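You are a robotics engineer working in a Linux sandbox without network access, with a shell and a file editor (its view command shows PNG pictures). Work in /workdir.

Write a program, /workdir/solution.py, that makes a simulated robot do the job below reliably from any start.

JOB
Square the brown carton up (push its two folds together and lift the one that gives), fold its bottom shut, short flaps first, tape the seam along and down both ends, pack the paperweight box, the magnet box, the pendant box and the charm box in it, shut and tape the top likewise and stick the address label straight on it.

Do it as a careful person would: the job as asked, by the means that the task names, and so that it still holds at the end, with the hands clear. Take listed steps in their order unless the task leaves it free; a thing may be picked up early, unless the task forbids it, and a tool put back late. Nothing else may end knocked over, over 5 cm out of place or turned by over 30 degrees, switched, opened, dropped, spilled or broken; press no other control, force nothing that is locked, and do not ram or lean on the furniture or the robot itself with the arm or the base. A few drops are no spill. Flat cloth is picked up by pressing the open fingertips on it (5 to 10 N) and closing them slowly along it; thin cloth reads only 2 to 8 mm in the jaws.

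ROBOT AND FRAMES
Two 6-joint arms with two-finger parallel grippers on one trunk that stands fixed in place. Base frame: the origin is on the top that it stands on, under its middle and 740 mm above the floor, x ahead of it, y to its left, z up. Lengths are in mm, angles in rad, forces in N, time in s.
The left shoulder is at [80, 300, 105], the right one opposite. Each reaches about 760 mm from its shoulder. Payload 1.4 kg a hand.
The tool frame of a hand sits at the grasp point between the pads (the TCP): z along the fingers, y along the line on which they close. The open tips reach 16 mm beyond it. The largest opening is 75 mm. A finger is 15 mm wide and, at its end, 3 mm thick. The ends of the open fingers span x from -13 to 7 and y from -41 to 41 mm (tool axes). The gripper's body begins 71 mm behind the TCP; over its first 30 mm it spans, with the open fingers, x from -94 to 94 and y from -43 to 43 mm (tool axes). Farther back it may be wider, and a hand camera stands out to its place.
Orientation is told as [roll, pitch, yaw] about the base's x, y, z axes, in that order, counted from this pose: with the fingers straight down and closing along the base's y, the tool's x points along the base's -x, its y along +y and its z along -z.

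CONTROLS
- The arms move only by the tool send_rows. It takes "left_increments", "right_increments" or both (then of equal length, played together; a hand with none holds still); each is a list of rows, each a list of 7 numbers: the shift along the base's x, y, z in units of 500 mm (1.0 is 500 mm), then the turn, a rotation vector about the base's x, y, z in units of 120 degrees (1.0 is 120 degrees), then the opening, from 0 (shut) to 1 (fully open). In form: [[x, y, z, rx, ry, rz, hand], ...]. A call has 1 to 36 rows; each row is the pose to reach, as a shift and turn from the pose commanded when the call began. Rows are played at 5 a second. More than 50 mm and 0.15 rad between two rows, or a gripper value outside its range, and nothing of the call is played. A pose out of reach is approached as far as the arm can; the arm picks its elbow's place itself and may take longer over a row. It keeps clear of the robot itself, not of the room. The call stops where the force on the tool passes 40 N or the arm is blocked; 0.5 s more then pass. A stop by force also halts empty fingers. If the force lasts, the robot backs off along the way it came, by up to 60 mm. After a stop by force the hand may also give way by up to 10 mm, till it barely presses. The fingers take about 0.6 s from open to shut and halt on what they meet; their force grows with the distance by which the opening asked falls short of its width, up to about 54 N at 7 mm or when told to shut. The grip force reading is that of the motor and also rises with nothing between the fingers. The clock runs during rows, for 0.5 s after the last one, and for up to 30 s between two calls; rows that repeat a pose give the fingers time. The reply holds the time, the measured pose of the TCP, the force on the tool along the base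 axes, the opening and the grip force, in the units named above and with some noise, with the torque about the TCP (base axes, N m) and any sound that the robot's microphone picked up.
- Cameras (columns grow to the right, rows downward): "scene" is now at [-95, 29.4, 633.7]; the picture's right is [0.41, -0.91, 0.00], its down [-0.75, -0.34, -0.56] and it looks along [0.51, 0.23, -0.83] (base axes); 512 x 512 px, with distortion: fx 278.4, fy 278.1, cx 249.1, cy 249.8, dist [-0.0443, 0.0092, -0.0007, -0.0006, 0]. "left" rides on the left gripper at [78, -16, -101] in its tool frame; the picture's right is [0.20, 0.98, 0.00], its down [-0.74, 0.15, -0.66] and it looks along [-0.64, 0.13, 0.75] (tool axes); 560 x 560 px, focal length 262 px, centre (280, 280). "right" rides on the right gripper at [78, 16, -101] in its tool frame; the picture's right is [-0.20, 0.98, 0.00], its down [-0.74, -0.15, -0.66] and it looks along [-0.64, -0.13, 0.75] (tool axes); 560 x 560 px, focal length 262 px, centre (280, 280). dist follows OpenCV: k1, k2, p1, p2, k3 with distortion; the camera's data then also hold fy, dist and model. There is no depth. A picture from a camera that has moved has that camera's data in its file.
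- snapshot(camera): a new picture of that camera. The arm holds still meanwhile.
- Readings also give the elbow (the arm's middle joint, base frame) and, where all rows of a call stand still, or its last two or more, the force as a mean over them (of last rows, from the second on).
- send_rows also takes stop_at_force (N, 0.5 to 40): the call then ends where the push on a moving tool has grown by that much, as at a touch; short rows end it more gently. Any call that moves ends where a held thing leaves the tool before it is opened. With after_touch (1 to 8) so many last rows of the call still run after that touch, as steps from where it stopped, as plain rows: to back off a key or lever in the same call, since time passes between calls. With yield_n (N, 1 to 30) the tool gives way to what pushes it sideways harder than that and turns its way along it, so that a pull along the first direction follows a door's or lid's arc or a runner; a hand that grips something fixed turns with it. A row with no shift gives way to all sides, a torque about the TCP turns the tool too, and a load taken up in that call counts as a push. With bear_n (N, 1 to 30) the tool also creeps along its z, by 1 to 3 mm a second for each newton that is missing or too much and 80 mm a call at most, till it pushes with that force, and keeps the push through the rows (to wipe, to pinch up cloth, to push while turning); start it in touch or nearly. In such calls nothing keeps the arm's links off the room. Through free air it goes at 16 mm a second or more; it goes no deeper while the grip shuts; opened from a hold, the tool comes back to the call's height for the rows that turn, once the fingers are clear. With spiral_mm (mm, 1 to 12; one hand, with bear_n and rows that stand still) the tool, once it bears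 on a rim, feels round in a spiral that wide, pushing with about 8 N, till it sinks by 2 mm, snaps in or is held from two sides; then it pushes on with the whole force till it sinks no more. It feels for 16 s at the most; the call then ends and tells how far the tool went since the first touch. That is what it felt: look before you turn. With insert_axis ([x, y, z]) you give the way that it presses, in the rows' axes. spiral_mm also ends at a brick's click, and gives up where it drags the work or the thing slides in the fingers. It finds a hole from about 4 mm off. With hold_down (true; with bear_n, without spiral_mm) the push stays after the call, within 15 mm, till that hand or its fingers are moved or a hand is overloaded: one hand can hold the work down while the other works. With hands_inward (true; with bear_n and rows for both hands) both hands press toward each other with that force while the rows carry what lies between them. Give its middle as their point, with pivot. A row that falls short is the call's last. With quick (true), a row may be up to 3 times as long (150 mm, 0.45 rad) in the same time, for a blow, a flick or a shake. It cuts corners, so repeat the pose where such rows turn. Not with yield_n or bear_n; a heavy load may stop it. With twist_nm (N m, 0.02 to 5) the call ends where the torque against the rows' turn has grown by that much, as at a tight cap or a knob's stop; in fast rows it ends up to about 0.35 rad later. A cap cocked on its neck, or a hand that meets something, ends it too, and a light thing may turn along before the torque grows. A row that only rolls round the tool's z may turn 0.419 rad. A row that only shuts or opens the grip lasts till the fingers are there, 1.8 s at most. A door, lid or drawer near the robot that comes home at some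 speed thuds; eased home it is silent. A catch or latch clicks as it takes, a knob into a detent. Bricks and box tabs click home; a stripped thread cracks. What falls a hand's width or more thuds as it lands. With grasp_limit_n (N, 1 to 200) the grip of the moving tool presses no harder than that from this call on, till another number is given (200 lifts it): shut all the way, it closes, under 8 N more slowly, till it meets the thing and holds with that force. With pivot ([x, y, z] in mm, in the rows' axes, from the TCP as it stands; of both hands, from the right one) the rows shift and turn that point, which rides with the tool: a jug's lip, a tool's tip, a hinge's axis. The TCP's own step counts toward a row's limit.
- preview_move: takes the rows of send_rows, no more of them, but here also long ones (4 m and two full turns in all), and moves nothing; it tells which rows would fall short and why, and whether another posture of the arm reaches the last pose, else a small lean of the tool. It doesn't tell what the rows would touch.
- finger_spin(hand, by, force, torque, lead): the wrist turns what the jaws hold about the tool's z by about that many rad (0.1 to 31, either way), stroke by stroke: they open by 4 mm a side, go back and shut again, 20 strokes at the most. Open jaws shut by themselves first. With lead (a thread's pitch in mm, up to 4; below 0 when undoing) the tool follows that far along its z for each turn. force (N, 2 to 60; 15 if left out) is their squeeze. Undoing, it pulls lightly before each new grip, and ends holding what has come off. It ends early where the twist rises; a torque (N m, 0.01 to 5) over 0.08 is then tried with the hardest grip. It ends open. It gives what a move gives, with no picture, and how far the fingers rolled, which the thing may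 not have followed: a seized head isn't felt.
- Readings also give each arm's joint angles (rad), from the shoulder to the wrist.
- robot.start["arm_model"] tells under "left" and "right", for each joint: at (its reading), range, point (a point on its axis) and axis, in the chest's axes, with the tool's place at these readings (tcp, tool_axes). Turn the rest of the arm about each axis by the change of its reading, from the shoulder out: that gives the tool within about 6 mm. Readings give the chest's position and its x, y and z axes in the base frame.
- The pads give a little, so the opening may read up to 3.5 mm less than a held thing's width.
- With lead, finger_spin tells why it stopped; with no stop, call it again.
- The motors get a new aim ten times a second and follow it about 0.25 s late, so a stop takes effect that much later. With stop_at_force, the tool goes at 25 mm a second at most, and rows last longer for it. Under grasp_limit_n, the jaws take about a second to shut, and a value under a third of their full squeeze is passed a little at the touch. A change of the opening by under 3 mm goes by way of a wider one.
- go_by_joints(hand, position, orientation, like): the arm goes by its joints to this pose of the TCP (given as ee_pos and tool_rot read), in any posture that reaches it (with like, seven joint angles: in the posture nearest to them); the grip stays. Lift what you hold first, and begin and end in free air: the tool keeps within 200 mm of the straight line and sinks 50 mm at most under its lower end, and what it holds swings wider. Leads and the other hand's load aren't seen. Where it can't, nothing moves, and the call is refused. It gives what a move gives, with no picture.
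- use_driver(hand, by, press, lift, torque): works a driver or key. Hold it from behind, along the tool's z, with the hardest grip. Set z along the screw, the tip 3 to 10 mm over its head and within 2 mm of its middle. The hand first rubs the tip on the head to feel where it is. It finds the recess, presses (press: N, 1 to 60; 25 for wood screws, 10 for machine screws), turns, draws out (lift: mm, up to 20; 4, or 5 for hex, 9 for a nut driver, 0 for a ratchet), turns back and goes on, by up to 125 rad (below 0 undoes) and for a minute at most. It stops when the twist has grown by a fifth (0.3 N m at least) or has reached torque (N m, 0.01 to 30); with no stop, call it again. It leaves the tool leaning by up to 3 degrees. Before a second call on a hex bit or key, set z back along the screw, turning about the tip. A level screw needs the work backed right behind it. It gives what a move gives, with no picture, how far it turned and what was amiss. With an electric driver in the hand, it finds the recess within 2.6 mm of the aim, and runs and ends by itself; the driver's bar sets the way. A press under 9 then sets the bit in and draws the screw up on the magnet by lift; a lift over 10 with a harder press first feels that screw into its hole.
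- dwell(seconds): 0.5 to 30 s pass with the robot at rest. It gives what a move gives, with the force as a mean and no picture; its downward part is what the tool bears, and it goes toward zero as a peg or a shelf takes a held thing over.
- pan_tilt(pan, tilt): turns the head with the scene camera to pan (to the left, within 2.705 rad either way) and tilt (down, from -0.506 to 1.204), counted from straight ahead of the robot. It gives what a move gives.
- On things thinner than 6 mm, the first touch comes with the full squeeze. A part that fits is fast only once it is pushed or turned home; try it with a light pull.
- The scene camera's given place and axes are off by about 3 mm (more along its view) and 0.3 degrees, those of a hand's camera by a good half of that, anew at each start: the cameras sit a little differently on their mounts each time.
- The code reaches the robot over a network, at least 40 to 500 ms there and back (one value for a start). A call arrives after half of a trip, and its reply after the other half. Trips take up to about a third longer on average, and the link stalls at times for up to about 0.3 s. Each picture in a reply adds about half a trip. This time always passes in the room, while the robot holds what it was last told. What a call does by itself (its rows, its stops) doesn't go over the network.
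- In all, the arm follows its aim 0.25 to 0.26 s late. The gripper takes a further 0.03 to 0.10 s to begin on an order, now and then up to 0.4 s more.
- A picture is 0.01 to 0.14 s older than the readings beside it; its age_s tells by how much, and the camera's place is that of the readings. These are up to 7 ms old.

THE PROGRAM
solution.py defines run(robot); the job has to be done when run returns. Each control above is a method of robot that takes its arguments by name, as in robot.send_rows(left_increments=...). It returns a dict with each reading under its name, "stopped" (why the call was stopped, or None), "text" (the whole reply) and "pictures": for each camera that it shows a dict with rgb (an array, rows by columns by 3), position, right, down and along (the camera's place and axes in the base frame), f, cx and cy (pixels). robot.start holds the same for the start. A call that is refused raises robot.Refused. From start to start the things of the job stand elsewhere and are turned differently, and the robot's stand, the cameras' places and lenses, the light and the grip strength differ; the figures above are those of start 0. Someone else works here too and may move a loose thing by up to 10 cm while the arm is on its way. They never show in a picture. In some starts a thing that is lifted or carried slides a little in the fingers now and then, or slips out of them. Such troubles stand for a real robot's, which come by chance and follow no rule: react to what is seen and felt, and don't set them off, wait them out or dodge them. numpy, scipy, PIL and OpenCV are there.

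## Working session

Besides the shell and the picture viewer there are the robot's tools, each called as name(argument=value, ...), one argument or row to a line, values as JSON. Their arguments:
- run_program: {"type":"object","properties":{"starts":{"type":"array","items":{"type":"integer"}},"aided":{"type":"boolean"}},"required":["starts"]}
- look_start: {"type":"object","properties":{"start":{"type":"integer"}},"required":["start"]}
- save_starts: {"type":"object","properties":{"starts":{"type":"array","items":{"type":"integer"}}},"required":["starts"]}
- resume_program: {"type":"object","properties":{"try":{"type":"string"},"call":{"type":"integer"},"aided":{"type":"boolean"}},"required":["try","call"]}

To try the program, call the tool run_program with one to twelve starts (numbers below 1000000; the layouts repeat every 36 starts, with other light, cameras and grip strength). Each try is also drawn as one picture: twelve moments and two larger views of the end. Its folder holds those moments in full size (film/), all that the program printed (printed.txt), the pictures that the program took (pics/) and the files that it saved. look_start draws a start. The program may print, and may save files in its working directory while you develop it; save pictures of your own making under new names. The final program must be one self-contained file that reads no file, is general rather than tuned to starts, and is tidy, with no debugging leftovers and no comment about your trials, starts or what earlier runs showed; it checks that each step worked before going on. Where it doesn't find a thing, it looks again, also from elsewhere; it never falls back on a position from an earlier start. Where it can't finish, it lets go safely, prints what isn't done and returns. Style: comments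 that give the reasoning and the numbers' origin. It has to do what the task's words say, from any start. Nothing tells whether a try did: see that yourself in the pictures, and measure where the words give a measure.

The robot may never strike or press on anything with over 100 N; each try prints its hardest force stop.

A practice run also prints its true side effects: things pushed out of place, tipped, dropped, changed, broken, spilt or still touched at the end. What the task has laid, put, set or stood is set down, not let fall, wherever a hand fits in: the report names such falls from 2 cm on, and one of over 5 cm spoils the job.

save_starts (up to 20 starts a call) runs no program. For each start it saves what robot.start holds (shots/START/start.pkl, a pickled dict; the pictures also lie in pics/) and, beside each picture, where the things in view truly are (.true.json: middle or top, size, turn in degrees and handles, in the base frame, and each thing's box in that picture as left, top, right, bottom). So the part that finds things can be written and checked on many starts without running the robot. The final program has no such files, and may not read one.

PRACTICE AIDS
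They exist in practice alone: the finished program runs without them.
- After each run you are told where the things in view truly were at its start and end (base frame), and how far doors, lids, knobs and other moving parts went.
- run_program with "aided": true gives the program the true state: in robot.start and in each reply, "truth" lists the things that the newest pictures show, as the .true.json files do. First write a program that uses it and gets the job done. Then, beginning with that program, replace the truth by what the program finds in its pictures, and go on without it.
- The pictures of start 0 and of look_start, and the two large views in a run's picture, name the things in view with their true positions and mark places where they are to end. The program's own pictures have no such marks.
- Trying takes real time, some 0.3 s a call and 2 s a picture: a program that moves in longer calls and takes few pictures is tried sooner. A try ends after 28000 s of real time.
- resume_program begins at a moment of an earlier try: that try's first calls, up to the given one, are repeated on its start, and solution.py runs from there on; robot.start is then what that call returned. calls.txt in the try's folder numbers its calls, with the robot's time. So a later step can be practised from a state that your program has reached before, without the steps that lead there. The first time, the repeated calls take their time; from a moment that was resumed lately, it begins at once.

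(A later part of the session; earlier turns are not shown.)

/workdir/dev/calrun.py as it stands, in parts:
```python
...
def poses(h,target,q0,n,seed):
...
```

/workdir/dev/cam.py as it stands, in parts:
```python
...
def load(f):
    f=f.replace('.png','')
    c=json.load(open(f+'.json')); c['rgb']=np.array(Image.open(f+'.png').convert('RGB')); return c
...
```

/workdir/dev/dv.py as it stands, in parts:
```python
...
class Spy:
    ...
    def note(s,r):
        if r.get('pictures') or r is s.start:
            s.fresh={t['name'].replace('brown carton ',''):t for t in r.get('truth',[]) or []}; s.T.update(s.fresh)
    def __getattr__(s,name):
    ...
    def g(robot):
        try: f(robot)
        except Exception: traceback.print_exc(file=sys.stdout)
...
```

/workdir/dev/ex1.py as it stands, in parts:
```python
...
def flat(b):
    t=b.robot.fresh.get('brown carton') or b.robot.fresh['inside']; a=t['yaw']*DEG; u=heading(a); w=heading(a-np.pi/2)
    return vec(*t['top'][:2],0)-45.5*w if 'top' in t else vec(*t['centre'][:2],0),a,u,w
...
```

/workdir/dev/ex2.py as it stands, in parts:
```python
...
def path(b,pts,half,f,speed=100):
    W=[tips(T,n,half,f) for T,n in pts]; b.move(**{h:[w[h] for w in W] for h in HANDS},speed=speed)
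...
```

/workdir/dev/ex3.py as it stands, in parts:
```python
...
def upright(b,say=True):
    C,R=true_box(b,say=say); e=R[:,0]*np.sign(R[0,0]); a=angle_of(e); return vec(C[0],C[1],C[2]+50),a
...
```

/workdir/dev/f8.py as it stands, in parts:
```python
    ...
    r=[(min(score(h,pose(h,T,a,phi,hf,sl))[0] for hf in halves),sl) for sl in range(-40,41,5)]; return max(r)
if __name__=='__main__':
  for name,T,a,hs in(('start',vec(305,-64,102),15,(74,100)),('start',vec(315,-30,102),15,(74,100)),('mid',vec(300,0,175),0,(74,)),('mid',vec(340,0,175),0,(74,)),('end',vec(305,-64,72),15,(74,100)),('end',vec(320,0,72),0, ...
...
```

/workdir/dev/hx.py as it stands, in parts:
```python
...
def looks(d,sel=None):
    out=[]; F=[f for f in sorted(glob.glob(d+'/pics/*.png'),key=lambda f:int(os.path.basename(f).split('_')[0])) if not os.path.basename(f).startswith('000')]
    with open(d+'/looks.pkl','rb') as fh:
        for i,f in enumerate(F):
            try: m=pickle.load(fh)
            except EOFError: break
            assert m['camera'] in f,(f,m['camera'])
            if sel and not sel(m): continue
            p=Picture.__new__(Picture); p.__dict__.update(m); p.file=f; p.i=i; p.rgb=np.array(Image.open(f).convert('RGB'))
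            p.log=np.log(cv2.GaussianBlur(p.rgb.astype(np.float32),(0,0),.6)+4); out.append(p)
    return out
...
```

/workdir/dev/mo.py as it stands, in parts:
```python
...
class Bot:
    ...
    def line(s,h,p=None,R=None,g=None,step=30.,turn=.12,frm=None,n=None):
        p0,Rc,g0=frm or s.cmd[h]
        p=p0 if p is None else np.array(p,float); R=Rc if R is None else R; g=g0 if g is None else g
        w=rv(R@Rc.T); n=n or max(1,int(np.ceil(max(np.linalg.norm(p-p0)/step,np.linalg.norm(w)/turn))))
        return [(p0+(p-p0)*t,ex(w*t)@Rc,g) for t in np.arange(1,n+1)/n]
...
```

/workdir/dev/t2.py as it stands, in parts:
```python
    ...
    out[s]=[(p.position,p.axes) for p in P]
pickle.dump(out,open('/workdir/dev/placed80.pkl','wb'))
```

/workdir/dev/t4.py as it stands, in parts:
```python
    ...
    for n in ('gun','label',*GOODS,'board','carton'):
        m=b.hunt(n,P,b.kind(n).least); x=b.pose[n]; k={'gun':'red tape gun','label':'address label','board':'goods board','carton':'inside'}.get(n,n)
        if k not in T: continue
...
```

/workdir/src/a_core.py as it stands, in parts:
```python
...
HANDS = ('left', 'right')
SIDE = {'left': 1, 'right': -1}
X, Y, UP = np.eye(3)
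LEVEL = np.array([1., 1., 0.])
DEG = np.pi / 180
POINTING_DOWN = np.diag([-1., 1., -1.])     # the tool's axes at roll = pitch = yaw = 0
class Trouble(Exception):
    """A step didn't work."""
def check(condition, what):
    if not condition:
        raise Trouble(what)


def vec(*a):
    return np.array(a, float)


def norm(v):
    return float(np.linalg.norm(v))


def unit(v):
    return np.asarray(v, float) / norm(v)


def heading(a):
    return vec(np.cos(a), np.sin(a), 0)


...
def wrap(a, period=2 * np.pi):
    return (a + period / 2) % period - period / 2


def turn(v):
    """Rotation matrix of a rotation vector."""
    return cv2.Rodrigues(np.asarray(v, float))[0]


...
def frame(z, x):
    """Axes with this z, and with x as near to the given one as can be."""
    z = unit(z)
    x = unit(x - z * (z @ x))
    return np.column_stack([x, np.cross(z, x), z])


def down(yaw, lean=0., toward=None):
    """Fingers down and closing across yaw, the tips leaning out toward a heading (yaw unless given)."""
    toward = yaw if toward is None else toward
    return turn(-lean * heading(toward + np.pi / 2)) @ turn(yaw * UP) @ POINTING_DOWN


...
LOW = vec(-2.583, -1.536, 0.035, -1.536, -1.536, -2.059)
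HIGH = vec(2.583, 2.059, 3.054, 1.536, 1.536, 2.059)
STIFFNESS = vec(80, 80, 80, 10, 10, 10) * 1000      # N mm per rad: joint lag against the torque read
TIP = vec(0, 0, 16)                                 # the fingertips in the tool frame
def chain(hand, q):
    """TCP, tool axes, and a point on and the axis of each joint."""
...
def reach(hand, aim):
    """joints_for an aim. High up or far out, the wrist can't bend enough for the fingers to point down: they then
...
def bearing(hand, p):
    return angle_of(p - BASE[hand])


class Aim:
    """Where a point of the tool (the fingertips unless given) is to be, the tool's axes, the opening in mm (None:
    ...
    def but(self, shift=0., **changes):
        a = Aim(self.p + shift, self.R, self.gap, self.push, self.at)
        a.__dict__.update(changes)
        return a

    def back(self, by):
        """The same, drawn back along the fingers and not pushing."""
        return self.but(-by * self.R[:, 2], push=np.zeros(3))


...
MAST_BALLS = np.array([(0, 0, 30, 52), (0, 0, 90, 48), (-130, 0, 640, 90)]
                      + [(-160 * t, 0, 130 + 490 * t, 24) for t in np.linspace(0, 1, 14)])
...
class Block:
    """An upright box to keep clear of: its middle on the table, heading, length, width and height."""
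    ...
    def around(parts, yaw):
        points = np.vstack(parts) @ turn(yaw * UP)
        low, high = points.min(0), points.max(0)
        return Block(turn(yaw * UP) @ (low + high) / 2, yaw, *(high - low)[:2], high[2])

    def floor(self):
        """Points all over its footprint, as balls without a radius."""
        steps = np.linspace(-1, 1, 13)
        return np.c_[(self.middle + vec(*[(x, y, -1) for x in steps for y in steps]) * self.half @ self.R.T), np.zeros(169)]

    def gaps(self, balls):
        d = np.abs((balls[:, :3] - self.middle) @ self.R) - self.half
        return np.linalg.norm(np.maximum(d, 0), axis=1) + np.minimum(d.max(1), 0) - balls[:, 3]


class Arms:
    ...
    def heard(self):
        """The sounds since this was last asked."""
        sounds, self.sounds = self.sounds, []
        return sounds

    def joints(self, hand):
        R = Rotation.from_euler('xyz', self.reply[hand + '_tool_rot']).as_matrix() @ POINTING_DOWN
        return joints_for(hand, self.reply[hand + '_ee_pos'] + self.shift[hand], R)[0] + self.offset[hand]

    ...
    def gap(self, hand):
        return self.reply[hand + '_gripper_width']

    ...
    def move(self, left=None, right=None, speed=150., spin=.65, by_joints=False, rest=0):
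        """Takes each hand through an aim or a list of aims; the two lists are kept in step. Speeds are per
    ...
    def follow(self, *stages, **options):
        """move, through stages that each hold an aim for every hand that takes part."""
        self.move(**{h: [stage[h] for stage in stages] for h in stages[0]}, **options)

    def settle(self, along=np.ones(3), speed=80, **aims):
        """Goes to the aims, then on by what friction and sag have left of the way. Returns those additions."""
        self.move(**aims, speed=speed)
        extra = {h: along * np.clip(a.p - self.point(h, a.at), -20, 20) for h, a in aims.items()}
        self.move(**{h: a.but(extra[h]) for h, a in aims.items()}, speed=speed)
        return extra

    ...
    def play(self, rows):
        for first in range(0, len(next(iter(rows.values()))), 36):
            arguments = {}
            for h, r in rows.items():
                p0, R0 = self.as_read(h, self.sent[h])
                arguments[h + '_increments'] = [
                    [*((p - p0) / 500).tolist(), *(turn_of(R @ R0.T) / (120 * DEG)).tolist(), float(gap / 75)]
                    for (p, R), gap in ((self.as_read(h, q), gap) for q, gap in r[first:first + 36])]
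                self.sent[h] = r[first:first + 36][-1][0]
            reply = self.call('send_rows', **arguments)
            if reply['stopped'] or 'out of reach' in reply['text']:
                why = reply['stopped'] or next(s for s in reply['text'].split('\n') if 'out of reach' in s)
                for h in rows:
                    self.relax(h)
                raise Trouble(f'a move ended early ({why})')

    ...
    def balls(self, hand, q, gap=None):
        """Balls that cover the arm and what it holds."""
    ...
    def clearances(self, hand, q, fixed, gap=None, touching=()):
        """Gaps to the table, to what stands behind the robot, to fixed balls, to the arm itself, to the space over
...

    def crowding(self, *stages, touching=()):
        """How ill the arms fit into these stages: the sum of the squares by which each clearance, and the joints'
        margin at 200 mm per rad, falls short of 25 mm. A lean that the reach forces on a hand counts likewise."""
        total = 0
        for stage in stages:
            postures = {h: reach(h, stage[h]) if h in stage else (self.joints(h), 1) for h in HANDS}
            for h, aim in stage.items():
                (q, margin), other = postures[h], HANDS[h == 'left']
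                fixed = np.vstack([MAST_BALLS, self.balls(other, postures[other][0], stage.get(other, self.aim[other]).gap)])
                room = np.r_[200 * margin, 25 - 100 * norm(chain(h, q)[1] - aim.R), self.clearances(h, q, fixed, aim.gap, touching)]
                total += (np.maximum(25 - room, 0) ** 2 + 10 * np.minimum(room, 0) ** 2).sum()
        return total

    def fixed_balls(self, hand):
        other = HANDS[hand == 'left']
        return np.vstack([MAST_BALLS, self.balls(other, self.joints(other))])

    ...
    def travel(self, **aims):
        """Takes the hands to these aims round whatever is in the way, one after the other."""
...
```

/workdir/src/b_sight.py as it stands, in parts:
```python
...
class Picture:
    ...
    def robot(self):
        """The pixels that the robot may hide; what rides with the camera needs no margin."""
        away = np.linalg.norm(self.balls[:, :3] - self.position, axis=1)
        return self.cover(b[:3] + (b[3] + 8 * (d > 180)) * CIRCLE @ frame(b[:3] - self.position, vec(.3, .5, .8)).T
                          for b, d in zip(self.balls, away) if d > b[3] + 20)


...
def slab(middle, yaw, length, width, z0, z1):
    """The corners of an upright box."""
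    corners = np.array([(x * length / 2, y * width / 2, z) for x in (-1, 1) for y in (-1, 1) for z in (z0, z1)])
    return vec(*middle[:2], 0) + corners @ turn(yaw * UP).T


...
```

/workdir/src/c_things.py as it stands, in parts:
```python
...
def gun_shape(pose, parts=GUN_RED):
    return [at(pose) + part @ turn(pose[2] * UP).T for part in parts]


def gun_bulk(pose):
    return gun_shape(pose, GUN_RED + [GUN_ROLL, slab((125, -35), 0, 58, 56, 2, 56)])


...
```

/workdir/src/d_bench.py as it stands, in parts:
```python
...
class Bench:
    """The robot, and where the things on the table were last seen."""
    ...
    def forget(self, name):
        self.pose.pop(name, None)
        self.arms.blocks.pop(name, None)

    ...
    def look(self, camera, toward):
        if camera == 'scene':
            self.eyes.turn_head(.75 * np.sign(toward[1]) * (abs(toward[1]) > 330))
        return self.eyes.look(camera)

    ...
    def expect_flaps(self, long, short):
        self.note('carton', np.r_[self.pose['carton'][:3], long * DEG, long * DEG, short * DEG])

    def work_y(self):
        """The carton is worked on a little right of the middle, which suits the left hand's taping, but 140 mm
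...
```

```bash
cd /workdir; cat > src/e_carton.py <<'E'


# ---------------------------------------------------------------- sliding flat things

def drag(arms, fingertips, way, z, force):
    """Slides a flat thing of height z through a list of poses. fingertips(pose) gives the aims that press on it."""
    def stage(pose, height=z, push=0):
        return {h: a.but(height * UP, push=-push * UP) for h, a in fingertips(pose).items()}

    arms.travel(**stage(way[0], z + 75))
    arms.settle(LEVEL, **stage(way[0], z + 55))
    arms.follow(stage(way[0]), stage(way[0], push=force / 2), speed=80)
    check(all(arms.point(h)[2] < z + 12 for h in fingertips(way[0])), 'a finger has landed on something else')
    arms.follow(*(stage(pose, push=force) for pose in way), speed=90)
    goal = stage(way[-1], push=force)
    for _ in range(2):          # the drag bends the arms back by 10 to 20 mm
        arms.move(**{h: arms.aim[h].but((a.p - arms.point(h)) * LEVEL) for h, a in goal.items()}, speed=80)
    arms.move(**{h: a.but(p=arms.point(h), push=0 * X) for h, a in goal.items()})
    arms.move(**stage(way[-1], z + 75))


def slide_board(bench, goal):
    """With goods on it, the board is pressed by the shut fingers in the gap between them, and may turn as it likes.
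    Empty, it is pressed by the open fingers, which also turn it."""
    arms = bench.arms
    for attempt in range(4):
        goods = [name for name in GOODS if name in bench.pose]
        for name in goods:
            bench.see(name)
        start = bench.see('board').copy()
        end = np.r_[goal[:2], start[2] if goods else goal[2]]
        if norm(start[:2] - end[:2]) < 18 and abs(start[2] - end[2]) < 10 * DEG:
            return
        check(attempt < 3, 'the board does not slide')

        def fingertips(pose, x, y, k):
            return {'right': Aim(at(pose, x, y), down(pose[2] + k * np.pi / 2), 0 if goods else 75)}

        def cost(spot):
            aim = fingertips(start, *spot)['right']
            finger = np.array([(*aim.but(30 * UP).p - back * aim.R[:, 0], 0) for back in (0, 20)])     # it flares backward
            gap = min([30] + [arms.blocks[name].gaps(finger).min() for name in goods])
            return 10 * (30 - gap) ** 2 + norm(spot[:2]) ** 2 / 2 + arms.crowding(
                *({'right': fingertips(p, *spot)['right'].but(8 * UP)} for p in (start, end)), touching=('board', *GOODS))

        spot = min(((x, y, k) for x in range(-12, 13, 6) for y in range(-12, 13, 6) for k in range(4)), key=cost)
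        drag(arms, lambda pose: fingertips(pose, *spot), [start, end], 8, 14)       # at 4 N only the fingers slide
        bench.note('board', end)
        for name in goods:
            bench.note(name, bench.pose[name] + (end - start) * LEVEL)


def fold_tips(pose):
    """Fingertips on the table 14 mm outside the flat carton's folds, leaning in. The left jaws, one above the
    other, are 7 mm open to catch the fold that gives."""
    a = pose[2]
    return {'left': Aim(at(pose, FLAT / 2 + 14, 0, 3), down(a + 285 * DEG, 45 * DEG, a + 195 * DEG), 7),
            'right': Aim(at(pose, -FLAT / 2 - 14, 0, 2), down(a - 115 * DEG, 42 * DEG, a - 25 * DEG), 0)}


def lay_flat_carton(bench):
    """Slides the flat carton in front of the robot, with the fold that gives on the left."""
    arms = bench.arms

    def tightness(pose, *size):
        return 10 * max(20 - bench.room(Block(pose, pose[2], *size, 11), 'carton'), 0) ** 2

    goal = min((vec(x, y, np.pi / 2) for x in (285, 305) for y in range(-260, 141, 20)),
               key=lambda p: tightness(p, FLAT, OPEN) + arms.crowding(fold_tips(p), touching=('carton',)) + abs(p[1] + 40) + p[0])
    for attempt in range(9):
        start = bench.see('carton').copy()
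        to_turn = wrap(goal[2] - start[2])
        if norm(start[:2] - goal[:2]) < 20 and abs(to_turn) < 6 * DEG:
            return
        check(attempt < 8, 'the flat carton does not slide into place')
        end = np.r_[goal[:2], start[2] + np.clip(to_turn, -45 * DEG, 45 * DEG)]
        if abs(to_turn) > 25 * DEG:         # it is turned where its corners have room to swing
            end[:2] = min(((x, y) for x in (285, 305, 325) for y in range(-260, 141, 20)), key=lambda p: norm(p - goal[:2]) + sum(
                tightness(vec(*p, a), FLAT, OPEN) for a in np.linspace(start[2], start[2] + to_turn, 7)))
        far = norm(end[:2] - start[:2]) > 120       # then it first comes away from its neighbours
        way = [start, np.r_[(start[:2] + end[:2]) / 2, start[2] + (end[2] - start[2]) * (0 if far else .5)], end]

        def fingertip(hand, pose, x, y, yaw):
            p = at(pose, x, y)
            return Aim(p, down(bearing(hand, p) + yaw, .25, bearing(hand, p)), 0)

        def stages(**spots):
            return [{h: fingertip(h, pose, *spot).but(11 * UP) for h, spot in spots.items()} for pose in way]

        spots = [(x, y, yaw) for x in (-130, -65, 0, 65, 130) for y in (-90, 0, 90) for yaw in (-1.2, 0, 1.2)]
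        own = {h: {spot: arms.crowding(*stages(**{h: spot}), touching=('carton',), alone=True) for spot in spots} for h in HANDS}
        pairs = sorted(((l, r) for l in spots for r in spots if norm(vec(*l[:2]) - r[:2]) > 180),
                       key=lambda p: own['left'][p[0]] + own['right'][p[1]] + norm(np.add(*p)[:2]) + 20 * abs(np.array(p)[:, 2]).sum())
        pair = min(pairs[:60], key=lambda p: arms.crowding(*stages(left=p[0], right=p[1]), touching=('carton',)) // 30)
        drag(arms, lambda pose: {h: fingertip(h, pose, *spot) for h, spot in zip(HANDS, pair)}, way, 10, 8)
        bench.note('carton', end)


# ---------------------------------------------------------------- squaring the carton up

def open_carton(bench):
    """Pushes the folds together and lifts the left one, till the short walls stand upright."""
    arms, pose = bench.arms, bench.pose['carton']
    tips, u = fold_tips(pose), heading(pose[2])
    arms.travel(**{h: a.but(60 * UP) for h, a in tips.items()})
    extra = arms.settle(LEVEL, **{h: a.but(20 * UP) for h, a in tips.items()})
    arms.move(**{h: a.but(extra[h], push=-2 * UP) for h, a in tips.items()}, speed=80)
    left, right = (tips[h].but(p=arms.point(h)) for h in HANDS)
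    check(max(left.p[2], right.p[2]) < 9, 'a finger has landed on the carton')

    # The right finger, 2 mm over the table, slides the carton till its other fold is between the left jaws.
    arms.move(left=left.but(push=-2 * UP), right=right.but(7 * UP))
    arms.move(right=right.but(10 * u + 4 * UP), speed=40)
    arms.move(right=right.but(50 * u + (6 + right.p[2] - arms.point('right')[2]) * UP), speed=50)
    arms.move(right=right.but(p=vec(*arms.point('right')[:2], right.p[2]), push=2 * u - 3 * UP))
    left, right = (tips[h].but(p=arms.point(h)) for h in HANDS)
    shut = norm(left.p - right.p)
    check(abs(shut - FLAT - 8) < 14, 'the folds are not between the fingers')
    drift = max(bench.work_y() - 40 - (right.p + LONG / 2 * u)[1], 0) * Y        # into the left hand's easy reach

    def stage(angle, force, lift):
        shift = drift * np.clip((angle - 30) / 60, 0, 1)
        fold = left.p + 140 * ((np.cos(angle * DEG) - 1) * u + np.sin(angle * DEG) * UP) + lift * UP
        push = force * unit(fold - right.p)
        return {'left': left.but(p=fold + shift, push=-push), 'right': right.but(shift, push=push - UP)}

    def closed_by():
        return shut - norm(arms.point('left') - arms.point('right'))

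    arms.follow(stage(0, 10, 0))
    for force in (12, 16, 20, 24):      # the creases give at about 15 N
        arms.follow(stage(0, force, 25), speed=100)
        if closed_by() > 8:
            break
    arms.follow(stage(30, 14, 4), speed=100)
    check(closed_by() > 12, 'the fold does not give')
    arms.follow(stage(50, 10, 4), stage(70, 8, 4), stage(90, 6, 4), speed=90)
    check(abs(norm(arms.point('left') - arms.point('right')) - np.hypot(LONG, SHORT)) < 40, 'the fold has slipped away')
    bench.form = 'tube'
    bench.note('carton', np.r_[(right.p + drift + (LONG / 2 + 12) * u)[:2], pose[2], np.pi / 2])


def corner_aim(pose, angle, push=0 * X, deep=7):
    """The left jaws astride the open carton's upper left corner, with its short walls at an angle in degrees."""
    toward = pose[2] + 195 * DEG
    R = down(toward + np.pi / 2, np.interp(angle, (100, 137), (40, 25)) * DEG, toward)
    return Aim(at(pose, LONG / 2 - 3 + 142 * np.cos(angle * DEG), 0, 2 + 142 * np.sin(angle * DEG)) + deep * R[:, 2], R, 30, push)


def set_creases(bench):
    """Card springs back, so the walls are bent on to 137 degrees, from where they come to rest about square."""
    arms, pose = bench.arms, bench.pose['carton']
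    u = heading(pose[2])
    arms.move(left=corner_aim(pose, 100, -5 * UP - 2 * u, 10), speed=60)
    right = arms.aim['right'].but(push=0 * X)
    arms.move(right=[right.but(-15 * u + 10 * UP), right.but(-45 * u + 60 * UP), right.but(-130 * u + 110 * UP)])
    arms.move(left=[corner_aim(pose, angle, -4 * UP - 1.5 * u) for angle in (112, 124, 137)], speed=60, rest=1)
    arms.move(left=[corner_aim(pose, 115, deep=0), corner_aim(pose, 95, deep=-20), corner_aim(pose, 95, deep=-80)], speed=70)
    bench.note('carton', pose - vec(*25 * u[:2], 0, 0))


def square_up(bench):
    lay_flat_carton(bench)
    open_carton(bench)
    set_creases(bench)
    check(abs(bench.see('carton')[3] - np.pi / 2) < 22 * DEG, 'the carton has not stayed open')


# ---------------------------------------------------------------- turning the carton over

def tumble(bench, start, end, half, angle, bias=0.):
    """Clamps the carton by its left and right wall, half mm from its middle, turns it by an angle about the line
    between the hands and sets it down. start and end give the point between the hands and the heading across
    that line. One hand turns it with two open fingertips; the other's shut tip is a pivot. With the left hand
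    higher by bias, the squeeze keeps the creases open."""
    arms = bench.arms

    def aim_at(hand, place, roll, slant):
        point, a, turned = place
        e, n, s = heading(a), heading(a + np.pi / 2), SIDE[hand]
        inward = -s * unit(2 * half * n + bias * turn(turned * n) @ UP)
        if roll is None:
            return Aim(point - half * inward, down(a, 55 * DEG, a - s * (90 * DEG - slant)), 0), inward
        R = turn((roll + turned) * n) @ frame(-s * n * np.cos(slant) + e * np.sin(slant), e)
        return Aim(point - (half + 7.5 * abs(np.sin(slant))) * inward, R, 40), inward

    def plan(hand, roll, places):
        """The hand's aims and their cost. A turning hand may slant anew at each place, about its two tips."""
        slants = np.arange(-30, 36, 13) * DEG if roll is not None else vec(15, 35) * DEG
        costs = np.array([[arms.crowding({hand: aim_at(hand, place, roll, slant)[0]}, touching=('carton',), alone=True)
                           + 30 * slant ** 2 for slant in slants] for place in places])
        best = costs.argmin(1) if roll is not None else [costs.sum(0).argmin()] * len(places)
        return [aim_at(hand, place, roll, slants[k]) for place, k in zip(places, best)], costs[range(len(places)), best].sum()

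    options = []
    for y in (-110, -65, -20, 25):
        middle = vec(335, y, 175)       # high enough for the corners, 160 mm out, to clear the table
        places = [(*start, 0), (start[0] + 25 * UP, start[1], 0), *((middle, 0, t) for t in np.linspace(0, angle, 5)),
                  (end[0] + 25 * UP, end[1], angle), (*end, angle)]
        for active, passive in (HANDS, HANDS[::-1]):
            pivot, pivot_cost = plan(passive, None, places)
            for roll in np.arange(15, 226, 15) * DEG:
                if 10 * DEG < roll + angle < 230 * DEG:
                    turning, cost = plan(active, roll, places)
                    options.append((cost + pivot_cost + abs(y - end[0][1]), {active: turning, passive: pivot}))
    ways = min(options, key=lambda option: option[0])[1]

    def stage(k, force=0., out=0., rise=0.):
        return {h: way[k][0].but(rise * UP - out * way[k][1], push=force * way[k][1] + .5 * UP * (0 < k < 8))
                for h, way in ways.items()}

    def spread():
        return norm(arms.point('left') - arms.point('right')) - norm(stage(0)['left'].p - stage(0)['right'].p)

    arms.travel(**stage(0, out=28))
    arms.settle(**stage(0, out=14))
    arms.follow(stage(0, 2), speed=60)
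    out = np.clip(spread() / 2, -6, 6)
    arms.follow(stage(0, 7, out))
    squeezed = spread()
    check(abs(squeezed) < 16, 'the carton is not between the hands')
    arms.follow(*(stage(k, 7, out) for k in range(1, 8)), speed=110)
    held = abs(spread() - squeezed) < 14
    arms.follow(stage(8, 7, out, -3), speed=50, rest=1)
    arms.follow(stage(8, 0, out), stage(8, 0, 32, 12), speed=80)
    arms.move(**{h: a.back(50).but(40 * UP) for h, a in stage(8, 0, 32, 12).items()})
    check(held, 'the carton has slipped from the hands')


def stand_on_top_flaps(bench):
    """Turns the open carton so that its bottom flaps, which lie away from the robot, point up. It is held 30 mm
    above its middle, for the hands to clear the table."""
    x, y, a, slope = bench.pose['carton']
    z, end = 104, vec(305, bench.work_y(), np.pi / 2)
    start = at((x, y, a), z / np.tan(slope), 0, z)
    tumble(bench, (start, a - np.pi / 2), (at(end, 0, z - (SHORT + CARD) / 2, OPEN / 2), 0), (LONG + CARD) / 2, -np.pi / 2, 10)
    bench.form = 'upturned'
    bench.note('carton', np.r_[end, 0, 0, 0])
    bench.see('carton')


def turn_upright(bench):
    """Turns the carton from its top flaps onto its taped bottom. It is held just above the flaps' hinges."""
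    bench.see('carton')
    top, a, _, _ = bench.box()
    z, end = 98, vec(310, bench.work_y(), 0)
    tumble(bench, (top * LEVEL + z * UP, a), (at(end, z=ON_FLAPS - z), 0), (SHORT + CARD) / 2, np.pi)
    bench.form = 'upright'
    bench.note('carton', np.r_[end, 0, 0, 0])
    bench.see('carton')


def swing(bench, goal):
    """Pinches a standing long flap and slides the carton to a pose. The hand keeps its lean, or it would tilt it."""
    arms = bench.arms
    for attempt in range(3):
        start = bench.pose['carton'][:3].copy()
        if norm(start[:2] - goal[:2]) < 18 and abs(start[2] - goal[2]) < 5 * DEG:
            return
        check(attempt < 2 or norm((start - goal) * vec(1, 1, 200)) < 45, 'the carton does not turn into place')
        height = bench.box()[0][2] + 42

        def way(side, flip, lean, gap=0):
            return [Aim(at(pose, 0, side * SHORT / 2, height), down(pose[2] + flip, lean), gap)
                    for pose in np.linspace(start, goal, 5)]

        options = [(h, side, flip, lean * DEG) for h in HANDS for side in (1, -1) for flip in (0, np.pi) for lean in (0, 15, 30, 45)]
        hand, *grip = min(options, key=lambda o: 50 * o[3] + arms.crowding(
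            *({o[0]: aim} for aim in way(*o[1:])[::2] + [a.back(65) for a in way(*o[1:], 60)[::4]]), touching=('carton',), alone=True))
        other = HANDS[hand == 'left']
        arms.travel(**{other: PARK[other], hand: way(*grip, 60)[0].back(65)})
        arms.move(**{hand: way(*grip, 60)[0]}, speed=100)
        arms.grip(hand, 0)
        pinched = arms.gap(hand) > .8
        if pinched:
            arms.move(**{hand: way(*grip)[1:]})
            arms.settle(LEVEL, **{hand: way(*grip)[-1]})
            bench.note('carton', np.r_[goal, bench.pose['carton'][3:]])
        arms.grip(hand, 40)
        arms.move(**{hand: arms.aim[hand].back(65)})
        bench.see('carton')


# ---------------------------------------------------------------- folding the flaps

def flap_aim(hand, hinge, out, angle, radius, inward, forward, along, force, off):
    """A shut fingertip on the outer face of a flap that is folded by an angle; out is the flap's outward side.
    The fingers lean inward and along the hinge, away from the arm (all in degrees)."""
    t = np.cross(UP, out)
    t *= np.sign(t @ heading(bearing(hand, hinge - 90 * out) + SIDE[hand] * 25 * DEG))
    face = np.cos(angle * DEG) * out + np.sin(angle * DEG) * UP
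    p = hinge + radius * (np.cos(angle * DEG) * UP - np.sin(angle * DEG) * out) + (4 + off) * face + along * t
    return Aim(p, frame(-UP - out * np.tan(inward * DEG) + t * np.tan(forward * DEG), -t), 0, -force * face)


def short_flaps(bench, pose, angle, force=0., off=0.):
    """Both hands on the short flaps. The tips move 36 mm toward the robot, so that the grippers' bodies, which
    stand out to the far side, fit between the long flaps. Goods under the left flap stop it at 121 degrees."""
    stage = {}
    for h in HANDS:
        out, p = SIDE[h] * heading(pose[2]), min(angle, 135) if h == 'left' and bench.packed else angle
        stage[h] = flap_aim(h, at(pose, SIDE[h] * LONG / 2, 0, bench.box()[0][2] - 5), out, p,
                            np.interp(p, (0, 90, 150), (55, 50, 45)), np.interp(p, (0, 90, 135, 170), (35, 18, 0, -10)), 0,
                            -np.interp(p, (0, 70), (15, 36)), force, off)
    return stage


def fold_short_flaps(bench):
    """A crease springs back by about 40 %, and the long flaps jam on short ones that stand over 10 degrees open.
    So the short flaps are pushed far down into the carton."""
    arms, pose = bench.arms, bench.pose['carton']
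    arms.travel(**short_flaps(bench, pose, 0, off=24))
    arms.follow(*(short_flaps(bench, pose, angle, force) for angle, force in
                  ((0, 0), (20, 2), (45, 2.5), (70, 2.5), (90, 2.5), (115, 2.5), (140, 3), (155, 3), (172, 3))), speed=70, rest=1)
    depth = {h: bench.box()[0][2] - 5 - arms.point(h)[2] for h in HANDS}
    arms.follow(*(short_flaps(bench, pose, angle) for angle in (140, 100, 70)), short_flaps(bench, pose, 30, off=30), speed=90)
    arms.move(**{h: arms.aim[h].but(50 * UP + SIDE[h] * 50 * Y) for h in HANDS})
    bench.expect_flaps(0, 85)
    check(depth['right'] > 25 and depth['left'] > (5 if bench.packed else 25), 'a short flap has not gone down')
    check(bench.see('carton')[5] > 55 * DEG, 'the short flaps stand open')


def fold_long_flaps(bench):
    """The creases need 7 N to come flat, and then rest about half open."""
    arms = bench.arms
    top, a, e, n = bench.box()

    def aim(hand, angle, force=0., off=0.):
        return flap_aim(hand, top - 2 * UP + SIDE[hand] * SHORT / 2 * n, SIDE[hand] * n, angle, 52,
                        np.interp(angle, (0, 90), (52, 43)), 10 * (hand == 'right'), 0, force, off)

    def stroke(hand):
        return [aim(hand, *step) for step in ((0, 0), (20, 2), (45, 3), (70, 4.5), (92, 7))]

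    if bench.packed:
        # The far short flap could not be overbent, so the left jaws go astride the left long flap: the inner finger
        # holds the short flap down while the right long flap closes over it, and the outer one backs the carton.
        astride = Aim(top + 62 * e + 48 * n - 9 * UP, down(a), 50, -2 * UP)
        above = astride.but(100 * UP + 22 * n, push=0 * X)
        arms.travel(left=above, right=aim('right', 0, off=25))
        arms.move(left=[above.but(-50 * UP - 6 * n), astride.but(10 * n), astride], speed=70)
        arms.move(right=stroke('right'), left=[astride, astride.but(push=-2 * UP - 1.5 * n)] + [astride], speed=70)
        arms.move(left=[above.but(-70 * UP - 7 * n), above])
        arms.travel(left=aim('left', 0, off=25))
        arms.move(left=stroke('left'), speed=70, rest=1)
    else:
        arms.travel(**{h: aim(h, 0, off=28) for h in HANDS})
        arms.move(**{h: stroke(h) for h in HANDS}, speed=70, rest=1)
    heights = [arms.point(h)[2] - top[2] for h in HANDS]
    arms.move(**{h: [aim(h, 85), aim(h, 60), aim(h, 30, off=30), aim(h, 30, off=30).back(60)] for h in HANDS}, speed=90)
    bench.expect_flaps(47, 87)
    check(min(bench.see('carton')[3:5]) > 25 * DEG and max(heights) < 14, 'a long flap has not gone down')


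def shut(bench):
    """Folds the upper end shut, short flaps first, and leaves the seam heading 15 degrees left of straight ahead,
    where the left arm reaches both its ends with the tape gun."""
    fold_short_flaps(bench)
    swing(bench, vec(295, bench.work_y(), 15 * DEG))
    fold_long_flaps(bench)
E
cat > src/f_tools.py <<'E'


# ---------------------------------------------------------------- picking up and putting down

def pick_up(bench, hand, name, grip, widths):
    """Grips a thing from above at the aim grip(pose) and lifts it. It is looked at from close by at the last
    moment, since it may have been moved."""
    arms = bench.arms
    for _ in range(4):
        before = bench.pose[name].copy()
        aim = grip(before)
        arms.travel(**{hand: aim.but(100 * UP + 35 * aim.R[:, 0])})      # the camera looks to the tool's -x
        if norm((bench.see(name, hand) - before) * vec(1, 1, 100)) < 25:
            break
    aim = grip(bench.pose[name])
    arms.travel(**{hand: aim.but(75 * UP)})
    extra = arms.settle(LEVEL, **{hand: aim.but(50 * UP)})[hand]
    arms.move(**{hand: aim.but(extra)}, speed=70)
    miss = aim.p - arms.point(hand)
    check(abs(miss[2]) < 12, f'a finger has landed on the {name}')
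    arms.move(**{hand: aim.but(extra + miss)}, rest=1)
    arms.grip(hand, 0)
    check(widths[0] < arms.gap(hand) < widths[1], f'the {name} is not in the jaws')
    bench.carrying = hand, name, aim.but(gap=0)


def gun_grip(pose):
    """The handle is gripped at its front end, next to the gun's centre of weight, with the tool's x to the roller."""
    return Aim(at(pose, *GUN_GRIP[:2], 12), down(pose[2] + np.pi), 60)


def gun_in_tool(points, slip=np.zeros(4)):
    """Points of the gun in the tool frame; slip is its shift in the jaws and its turn about their closing line."""
    return (points - GUN_GRIP) * vec(1, -1, -1) @ turn(slip[3] * Y).T + slip[:3]


GUN_BALLS = np.array([(77 + 26 * np.cos(t), -26 + 26 * np.sin(t), 0, 33) for t in np.arange(8) * np.pi / 4]
                     + [(x, y, z, 16) for x, y in ((181, 32), (168, 5)) for z in (-12, 12)]
                     + [(145, 10, 0, 30), (-30, 0, 0, 16), (-65, 0, 0, 16), (-100, 0, 0, 16)])


def take_gun(bench):
    arms = bench.arms
    pick_up(bench, 'left', 'gun', gun_grip, (13, 27))
    bench.gun_place = bench.pose['gun'].copy()
    bench.home.setdefault('gun', bench.gun_place)
    bench.forget('gun')
    arms.load['left'], arms.held['left'] = (4.5, vec(45, 0, 0)), GUN_BALLS
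    arms.move(left=bench.carrying[2].but(110 * UP))


def gun_slip(bench):
    """How the gun sits in the jaws, from its red parts as the left hand's camera and the head's see them."""
    arms = bench.arms
    p, R = chain('left', arms.joints('left'))[:2]
    arms.held['left'] = GUN_BALLS[:0]
    pictures = [bench.look(camera, p) for camera in ('left', 'scene')]
    arms.held['left'] = GUN_BALLS
    slip, overlap = fit(pictures, 'red', lambda slip: [p + gun_in_tool(part, slip) @ R.T for part in GUN_RED],
                        np.zeros(4), (1, .3, 1, .012), cells=(4, 2))
    check(overlap > .5, 'the gun is not in the hand')
    return slip


def put_gun(bench, pose):
    arms, aim = bench.arms, gun_grip(pose).but(gap=0)
    slip = gun_slip(bench)
    aim = aim.but(R=aim.R @ turn(-slip[3] * Y), at=TIP + slip[:3])
    arms.travel(left=aim.but(100 * UP))
    extra = arms.settle(LEVEL, left=aim.but(20 * UP))['left']
    arms.move(left=aim.but(extra - 2 * UP), speed=50)
    arms.load['left'], arms.held['left'], bench.carrying = None, GUN_BALLS[:0], None
    arms.move(left=aim.but(extra), rest=1)
    arms.grip('left', 60)
    bench.note('gun', pose)
    arms.move(left=aim.but(100 * UP, gap=60))
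    bench.see('gun', 'left')


def make_room(bench):
    """The carton needs the middle of the table. The board is slid toward the right edge, and a gun that lies there
    is laid aside to the left; both go back at the end."""
    arms, (front, right, left) = bench.arms, bench.table
    if arms.blocks['board'].floor()[:, 1].max() > -300:
        bench.home.setdefault('board', bench.see('board').copy())
        slide_board(bench, vec(min(320, front - 70), max(right + 70, -450)))     # its middle stays 70 mm from the edges
    if arms.blocks['gun'].floor()[:, 1].min() < 200:
        def cost(pose):
            body = gun_shape(pose, [GUN_ROLL, slab((125, -35), 0, 58, 56, 2, 56)])       # the handle may overhang
            edge = (vec(front, left) - np.vstack(body)[:, :2].max(0)).min()
            room = min(bench.room(Block.around([part], pose[2]), 'gun') for part in gun_bulk(pose))
            return 10 * max(18 - min(edge, room), 0) ** 2 + max(480 - pose[1], 0)

        places = sorted((vec(x, y, a * DEG) for x in range(200, 341, 20) for y in range(260, 521, 10) for a in (170, 180, 190, 200)), key=cost)
        place = min(places[:20], key=lambda pose: cost(pose) + arms.crowding({'left': gun_grip(pose)}, touching=('gun',)))
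        take_gun(bench)
        put_gun(bench, place)


# ---------------------------------------------------------------- taping

def hold_shut(bench):
    """The right fingers land on the two half-open long flaps, and close in on the seam as they press them flat.
    They stand over the far half of the seam, turned to keep the arm off the gun's way."""
    arms = bench.arms
    top, a, e, n = bench.box()

    def aim(height, gap, yaw, force):
        return Aim(top + 60 * e + height * UP, down(a + yaw * DEG, 25 * DEG), gap, -force * UP, vec(7, 0, 16))

    arms.travel(right=aim(70, 75, 30, 0))
    extra = arms.settle(LEVEL, right=aim(58, 75, 30, 0))['right']
    arms.move(right=[aim(*step).but(extra) for step in ((35, 75, 30, 3), (15, 60, 40, 8), (0, 52, 50, 16))], speed=60, rest=1)
    check(abs(arms.point('right', arms.aim['right'].at)[2] - top[2]) < 11, 'the flaps are not held down')
    bench.expect_flaps(90, 90)
    check(min(bench.see('carton')[3:5]) > 70 * DEG, 'a long flap stands open')
    return arms.aim['right']


def let_go_of_top(bench):
    aim, n = bench.arms.aim['right'].but(push=0 * X), bench.box()[3]
    bench.arms.move(right=[aim.but(30 * UP), aim.but(70 * UP - 130 * n)])


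def roll_tape(bench):
    """Rolls the tape up the near wall, along the seam and down the far wall, and cuts it there. The roller's place
    is told along the seam and above the top; the gun's pitch is the angle of its handle over the seam's far end."""
    arms = bench.arms
    hold = hold_shut(bench)
    top, a, e, n = bench.box()
    roller, wall = gun_in_tool(GUN_ROLLER), (LONG + CARD) / 2 + ROLLER_RADIUS

    def gun(x, z, pitch, push=0 * X):
        return Aim(top + x * e + z * UP, frame(-n, -np.cos(pitch * DEG) * e - np.sin(pitch * DEG) * UP), 0, push, roller)

    def where():
        d = arms.point('left', roller) - top
        return d @ e, d[2]

    # The tape's loose end takes hold from 5 N on, and the roll is heard as it unwinds.
    arms.travel(left=gun(-wall - 35, 40, 95))
    roller = gun_in_tool(GUN_ROLLER, gun_slip(bench))
    arms.settle(left=gun(-wall - 24, -58, 100))
    for force in (6.5, 8.5):
        arms.heard()
        arms.move(left=gun(-wall, -58, 100, force * e), right=hold.but(push=hold.push - .4 * force * e), speed=50, rest=2)
        near = where()[0]
        check(abs(near + wall) < 20, 'the roller has missed the near wall')
        arms.move(left=gun(near, -10, 100, force * e), speed=40)
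        if 'rip' in arms.heard():
            break
        arms.move(left=[gun(near - 24, -10, 100), gun(near - 24, -58, 100)], right=hold, speed=80)
    else:
        raise Trouble('the tape does not take hold')

    # The roller climbs on against the wall till it comes over the edge; pushed down before, it would shove the carton.
    for z in range(0, 49, 8):
        arms.move(left=gun(near, z, 100, 4.5 * e + 2 * UP))
        if where()[0] > near + 22:
            break
    x, z = where()
    check(x > near + 15, 'the roller has not come over the edge')
    arms.move(left=gun(x + 3, min(z, 15), 100, e - 7 * UP), right=hold, speed=50)
    level = where()[1]
    check(level > -2, 'the roller is not on the top')
    arms.move(left=gun(near + 60, level, 92, e - 8 * UP), speed=40)

    # The tape now holds the flaps, and the right hand moves behind the roller.
    let_go_of_top(bench)
    arms.move(left=[gun(-30, level, 70, e - 8 * UP), gun(48, level, 55, e - 8 * UP)], speed=60)
    hold = Aim(top - 55 * e - 25 * n, down(a + 75 * DEG, 30 * DEG), 30, -12 * UP)
    arms.move(right=[hold.but(50 * UP - 100 * n, push=0 * X), hold.but(30 * UP, push=0 * X)], by_joints=True)
    arms.move(right=hold, speed=60)
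    arms.move(left=gun(98, level, 50, -8 * UP), speed=50)
    check('rip' in arms.heard(), 'no tape has come off along the seam')

    # Round the far edge in the air, then pressed to the wall from just under the edge on.
    arms.move(left=[gun(98, level + 10, 50), gun(wall + 14, level + 8, 45), gun(wall + 14, -12, 35), gun(wall + 14, -32, 33)], speed=60)
    z = where()[1]
    check(z < -12, 'the roller has not come round the far edge')
    arms.move(left=gun(wall - 2, z, 30, -7 * e), right=hold.but(push=-15 * UP + 3 * e), speed=50, rest=2)
    far = where()[0]
    arms.move(left=gun(far, -85, 28, -7 * e), speed=40)
    z = where()[1]

    # Raising the handle brings the blade onto the tape.
    for pitch in (42, 48, 54, 60, 66):
        arms.heard()
        arms.move(left=gun(far, z, pitch, -7 * e), speed=40)
        if 'snap' in arms.sounds:
            break
    arms.move(left=gun(far, z, 45), right=hold)
    arms.heard()
    arms.move(left=[gun(far + 25, z, 45), gun(far + 25, 50, 60)])
    let_go_of_top(bench)
    check('rip' not in arms.heard(), 'the tape is not cut')


def tape(bench):
    take_gun(bench)
    roll_tape(bench)
    put_gun(bench, bench.gun_place)
    check(min(bench.see('carton')[3:5]) > 70 * DEG, 'the tape does not hold the flaps')


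# ---------------------------------------------------------------- packing

GOOD_GRIP = 14      # mm of a good between the fingers: the hand's camera rests on a flap with the tips 42 mm up


def slot_aim(pose, side, x, y, z, gap=0):
    """The right hand in the carton, its jaws along the seam and its camera out over the long flap on one side."""
    return Aim(at(pose, x, side * y, z), down(pose[2] - side * np.pi / 2), gap)


def packing_pose(bench):
    """The heading at which the right wrist can turn to both sides of the carton, and both hands fold its short flaps."""
    return min((vec(x, bench.work_y(), a * DEG) for x in (280, 295) for a in range(50, 76, 5)), key=lambda pose: bench.arms.crowding(
        *({'right': slot_aim(pose, side, x, 40, z)} for side in (1, -1) for x, z in ((25, 40), (-42, 40), (0, 150))),
        short_flaps(bench, pose, 0), short_flaps(bench, pose, 172), touching=('carton',), alone=True))


def pack_one(bench, name):
    """Two goods go along each long wall. The second pushes the first to the far end, which leaves the near end
    free for overbending its short flap."""
    arms = bench.arms
    side, (x0, x1) = 1 - 2 * (len(bench.packed) // 2), ((25, 25), (-42, -5))[len(bench.packed) % 2]

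    def grips(pose):
        return [Aim(at(pose, z=48 - GOOD_GRIP) - 8 * heading(a), down(a), 75) for a in pose[2] + np.arange(4) * np.pi / 2]

    def grip(pose):
        return min(grips(pose), key=lambda aim: 10 * abs(reach('right', aim)[0][5]) + arms.crowding(
            {'right': aim}, {'right': aim.but(100 * UP + 35 * aim.R[:, 0])}, touching=(name, 'board')))

    pose = bench.see('carton')
    pick_up(bench, 'right', name, grip, (46, 60))
    bench.good_place = bench.pose[name]
    bench.forget(name)
    arms.held['right'] = np.array([(x - 8, y, 36 - GOOD_GRIP, 22) for x in (-13, 13) for y in (-13, 13)], float)
    arms.move(right=bench.carrying[2].but(90 * UP))
    arms.travel(right=slot_aim(pose, side, x0 / 2, 30, 225))
    arms.move(right=[slot_aim(pose, side, x0 / 2, 34, 160), slot_aim(pose, side, x0, 40, 110)], speed=100)
    arms.move(right=[slot_aim(pose, side, x0, 46, 85), slot_aim(pose, side, x0, 46, 38), slot_aim(pose, side, x1, 46, 38)], speed=60, rest=1)
    check(arms.point('right')[2] < 62, f'the {name} does not go down into the carton')
    arms.grip('right', 62)
    arms.held['right'], bench.carrying = GUN_BALLS[:0], None
    bench.packed.append(name)
    arms.move(right=[slot_aim(pose, side, x1, 44, 90, 62), slot_aim(pose, side, x1 / 2, 38, 150, 50),
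                     slot_aim(pose, side, 0, 30, 205, 50)], speed=100)


def pack(bench):
    if not bench.packed:
        swing(bench, packing_pose(bench))
    bench.arms.travel(left=PARK['left'])
    for name in GOODS:
        if name not in bench.packed:
            pack_one(bench, name)
    bench.arms.travel(right=PARK['right'])
    bench.see('carton')


# ---------------------------------------------------------------- the label

def label_grip(pose, side, z, pitch, gap, x=47, y=18):
    """The jaws, one above the other, reach 20 mm over a side of the label's free end, with their straight flank
    toward the rest of it. The fingers point down by pitch degrees."""
    along = np.cos(pitch * DEG) * heading(pose[2] + side * np.pi / 2) - np.sin(pitch * DEG) * UP
    return Aim(at(pose, x, -side * y, z), frame(along, -heading(pose[2])), gap)


def stick_label(bench):
    arms = bench.arms
    bench.see('carton')
    top, a, e, n = bench.box()

    def on_carton(side, z, gap=0, x=45):
        return label_grip((*top[:2], a + np.pi * (side > 0)), side, top[2] + z, 3, gap, x, 15)

    def cost(side, pitch):
        grip = label_grip(bench.pose['label'], side, FEEDER_TOP + 2, pitch, 30)
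        return pitch + arms.crowding(*({'left': aim} for aim in (grip, grip.but(-45 * grip.R[:, 0]), grip.but(100 * UP), on_carton(side, 22))),
                                     touching=('label', 'carton'), alone=True)

    side, pitch = min(((s, p) for s in (1, -1) for p in (22, 30, 38)), key=lambda option: cost(*option))
    grip = label_grip(bench.pose['label'], side, FEEDER_TOP + 2, pitch, 30, 92)
    arms.travel(right=PARK['right'], left=grip.back(30).but(60 * UP))
    pose = bench.see('label', 'left').copy()
    grip = label_grip(pose, side, FEEDER_TOP + 2, pitch, 30)
    extra = arms.settle(left=grip.but(45 * heading(pose[2])))['left']
    arms.settle(left=grip.but(extra * UP), speed=50)
    arms.grip('left', 0)
    arms.move(left=[arms.aim['left'].but(z * UP) for z in (25, 90, 140)], speed=50)
    arms.held['left'] = np.array([(30, 0, 36, 40), (60, 0, 36, 50)], float)
    arms.travel(left=on_carton(side, 100))
    arms.settle(left=on_carton(side, 50))
    arms.move(left=arms.aim['left'].but(-29 * UP), speed=40)
    arms.held['left'] = GUN_BALLS[:0]

    def press(x):
        return Aim(top + side * x * e, down(a + np.pi / 2, 25 * DEG), 30, -7 * UP, vec(7, 0, 16))

    def lifted(x, z=18):
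        return press(x).but(z * UP, push=0 * X)

    arms.travel(right=lifted(35, 50))
    arms.move(right=press(35), speed=50, rest=3)
    arms.grip('left', 14)
    arms.move(left=[on_carton(side, 22, 14, 85), on_carton(side, 45, 14, 100).back(90)], speed=40)
    for x0, x1 in ((35, 10), (10, -15), (-15, -40)):
        arms.move(right=[lifted(x0), lifted(x1), press(x1)], speed=70, rest=2)
    arms.move(right=[lifted(-40), lifted(-40, 70)])
    arms.travel(**PARK)


# ---------------------------------------------------------------- tidying up

def shove_carton(bench):
    """Pushes the finished carton along the table, till the places of the board and the gun are free again."""
    arms = bench.arms
    homes = [Block.around(KINDS[name].bulk(pose), pose[2]) for name, pose in bench.home.items()
             if norm(pose[:2] - bench.pose[name][:2]) > 30]
    for attempt in range(3):
        pose = bench.see('carton').copy()

        def room(y):
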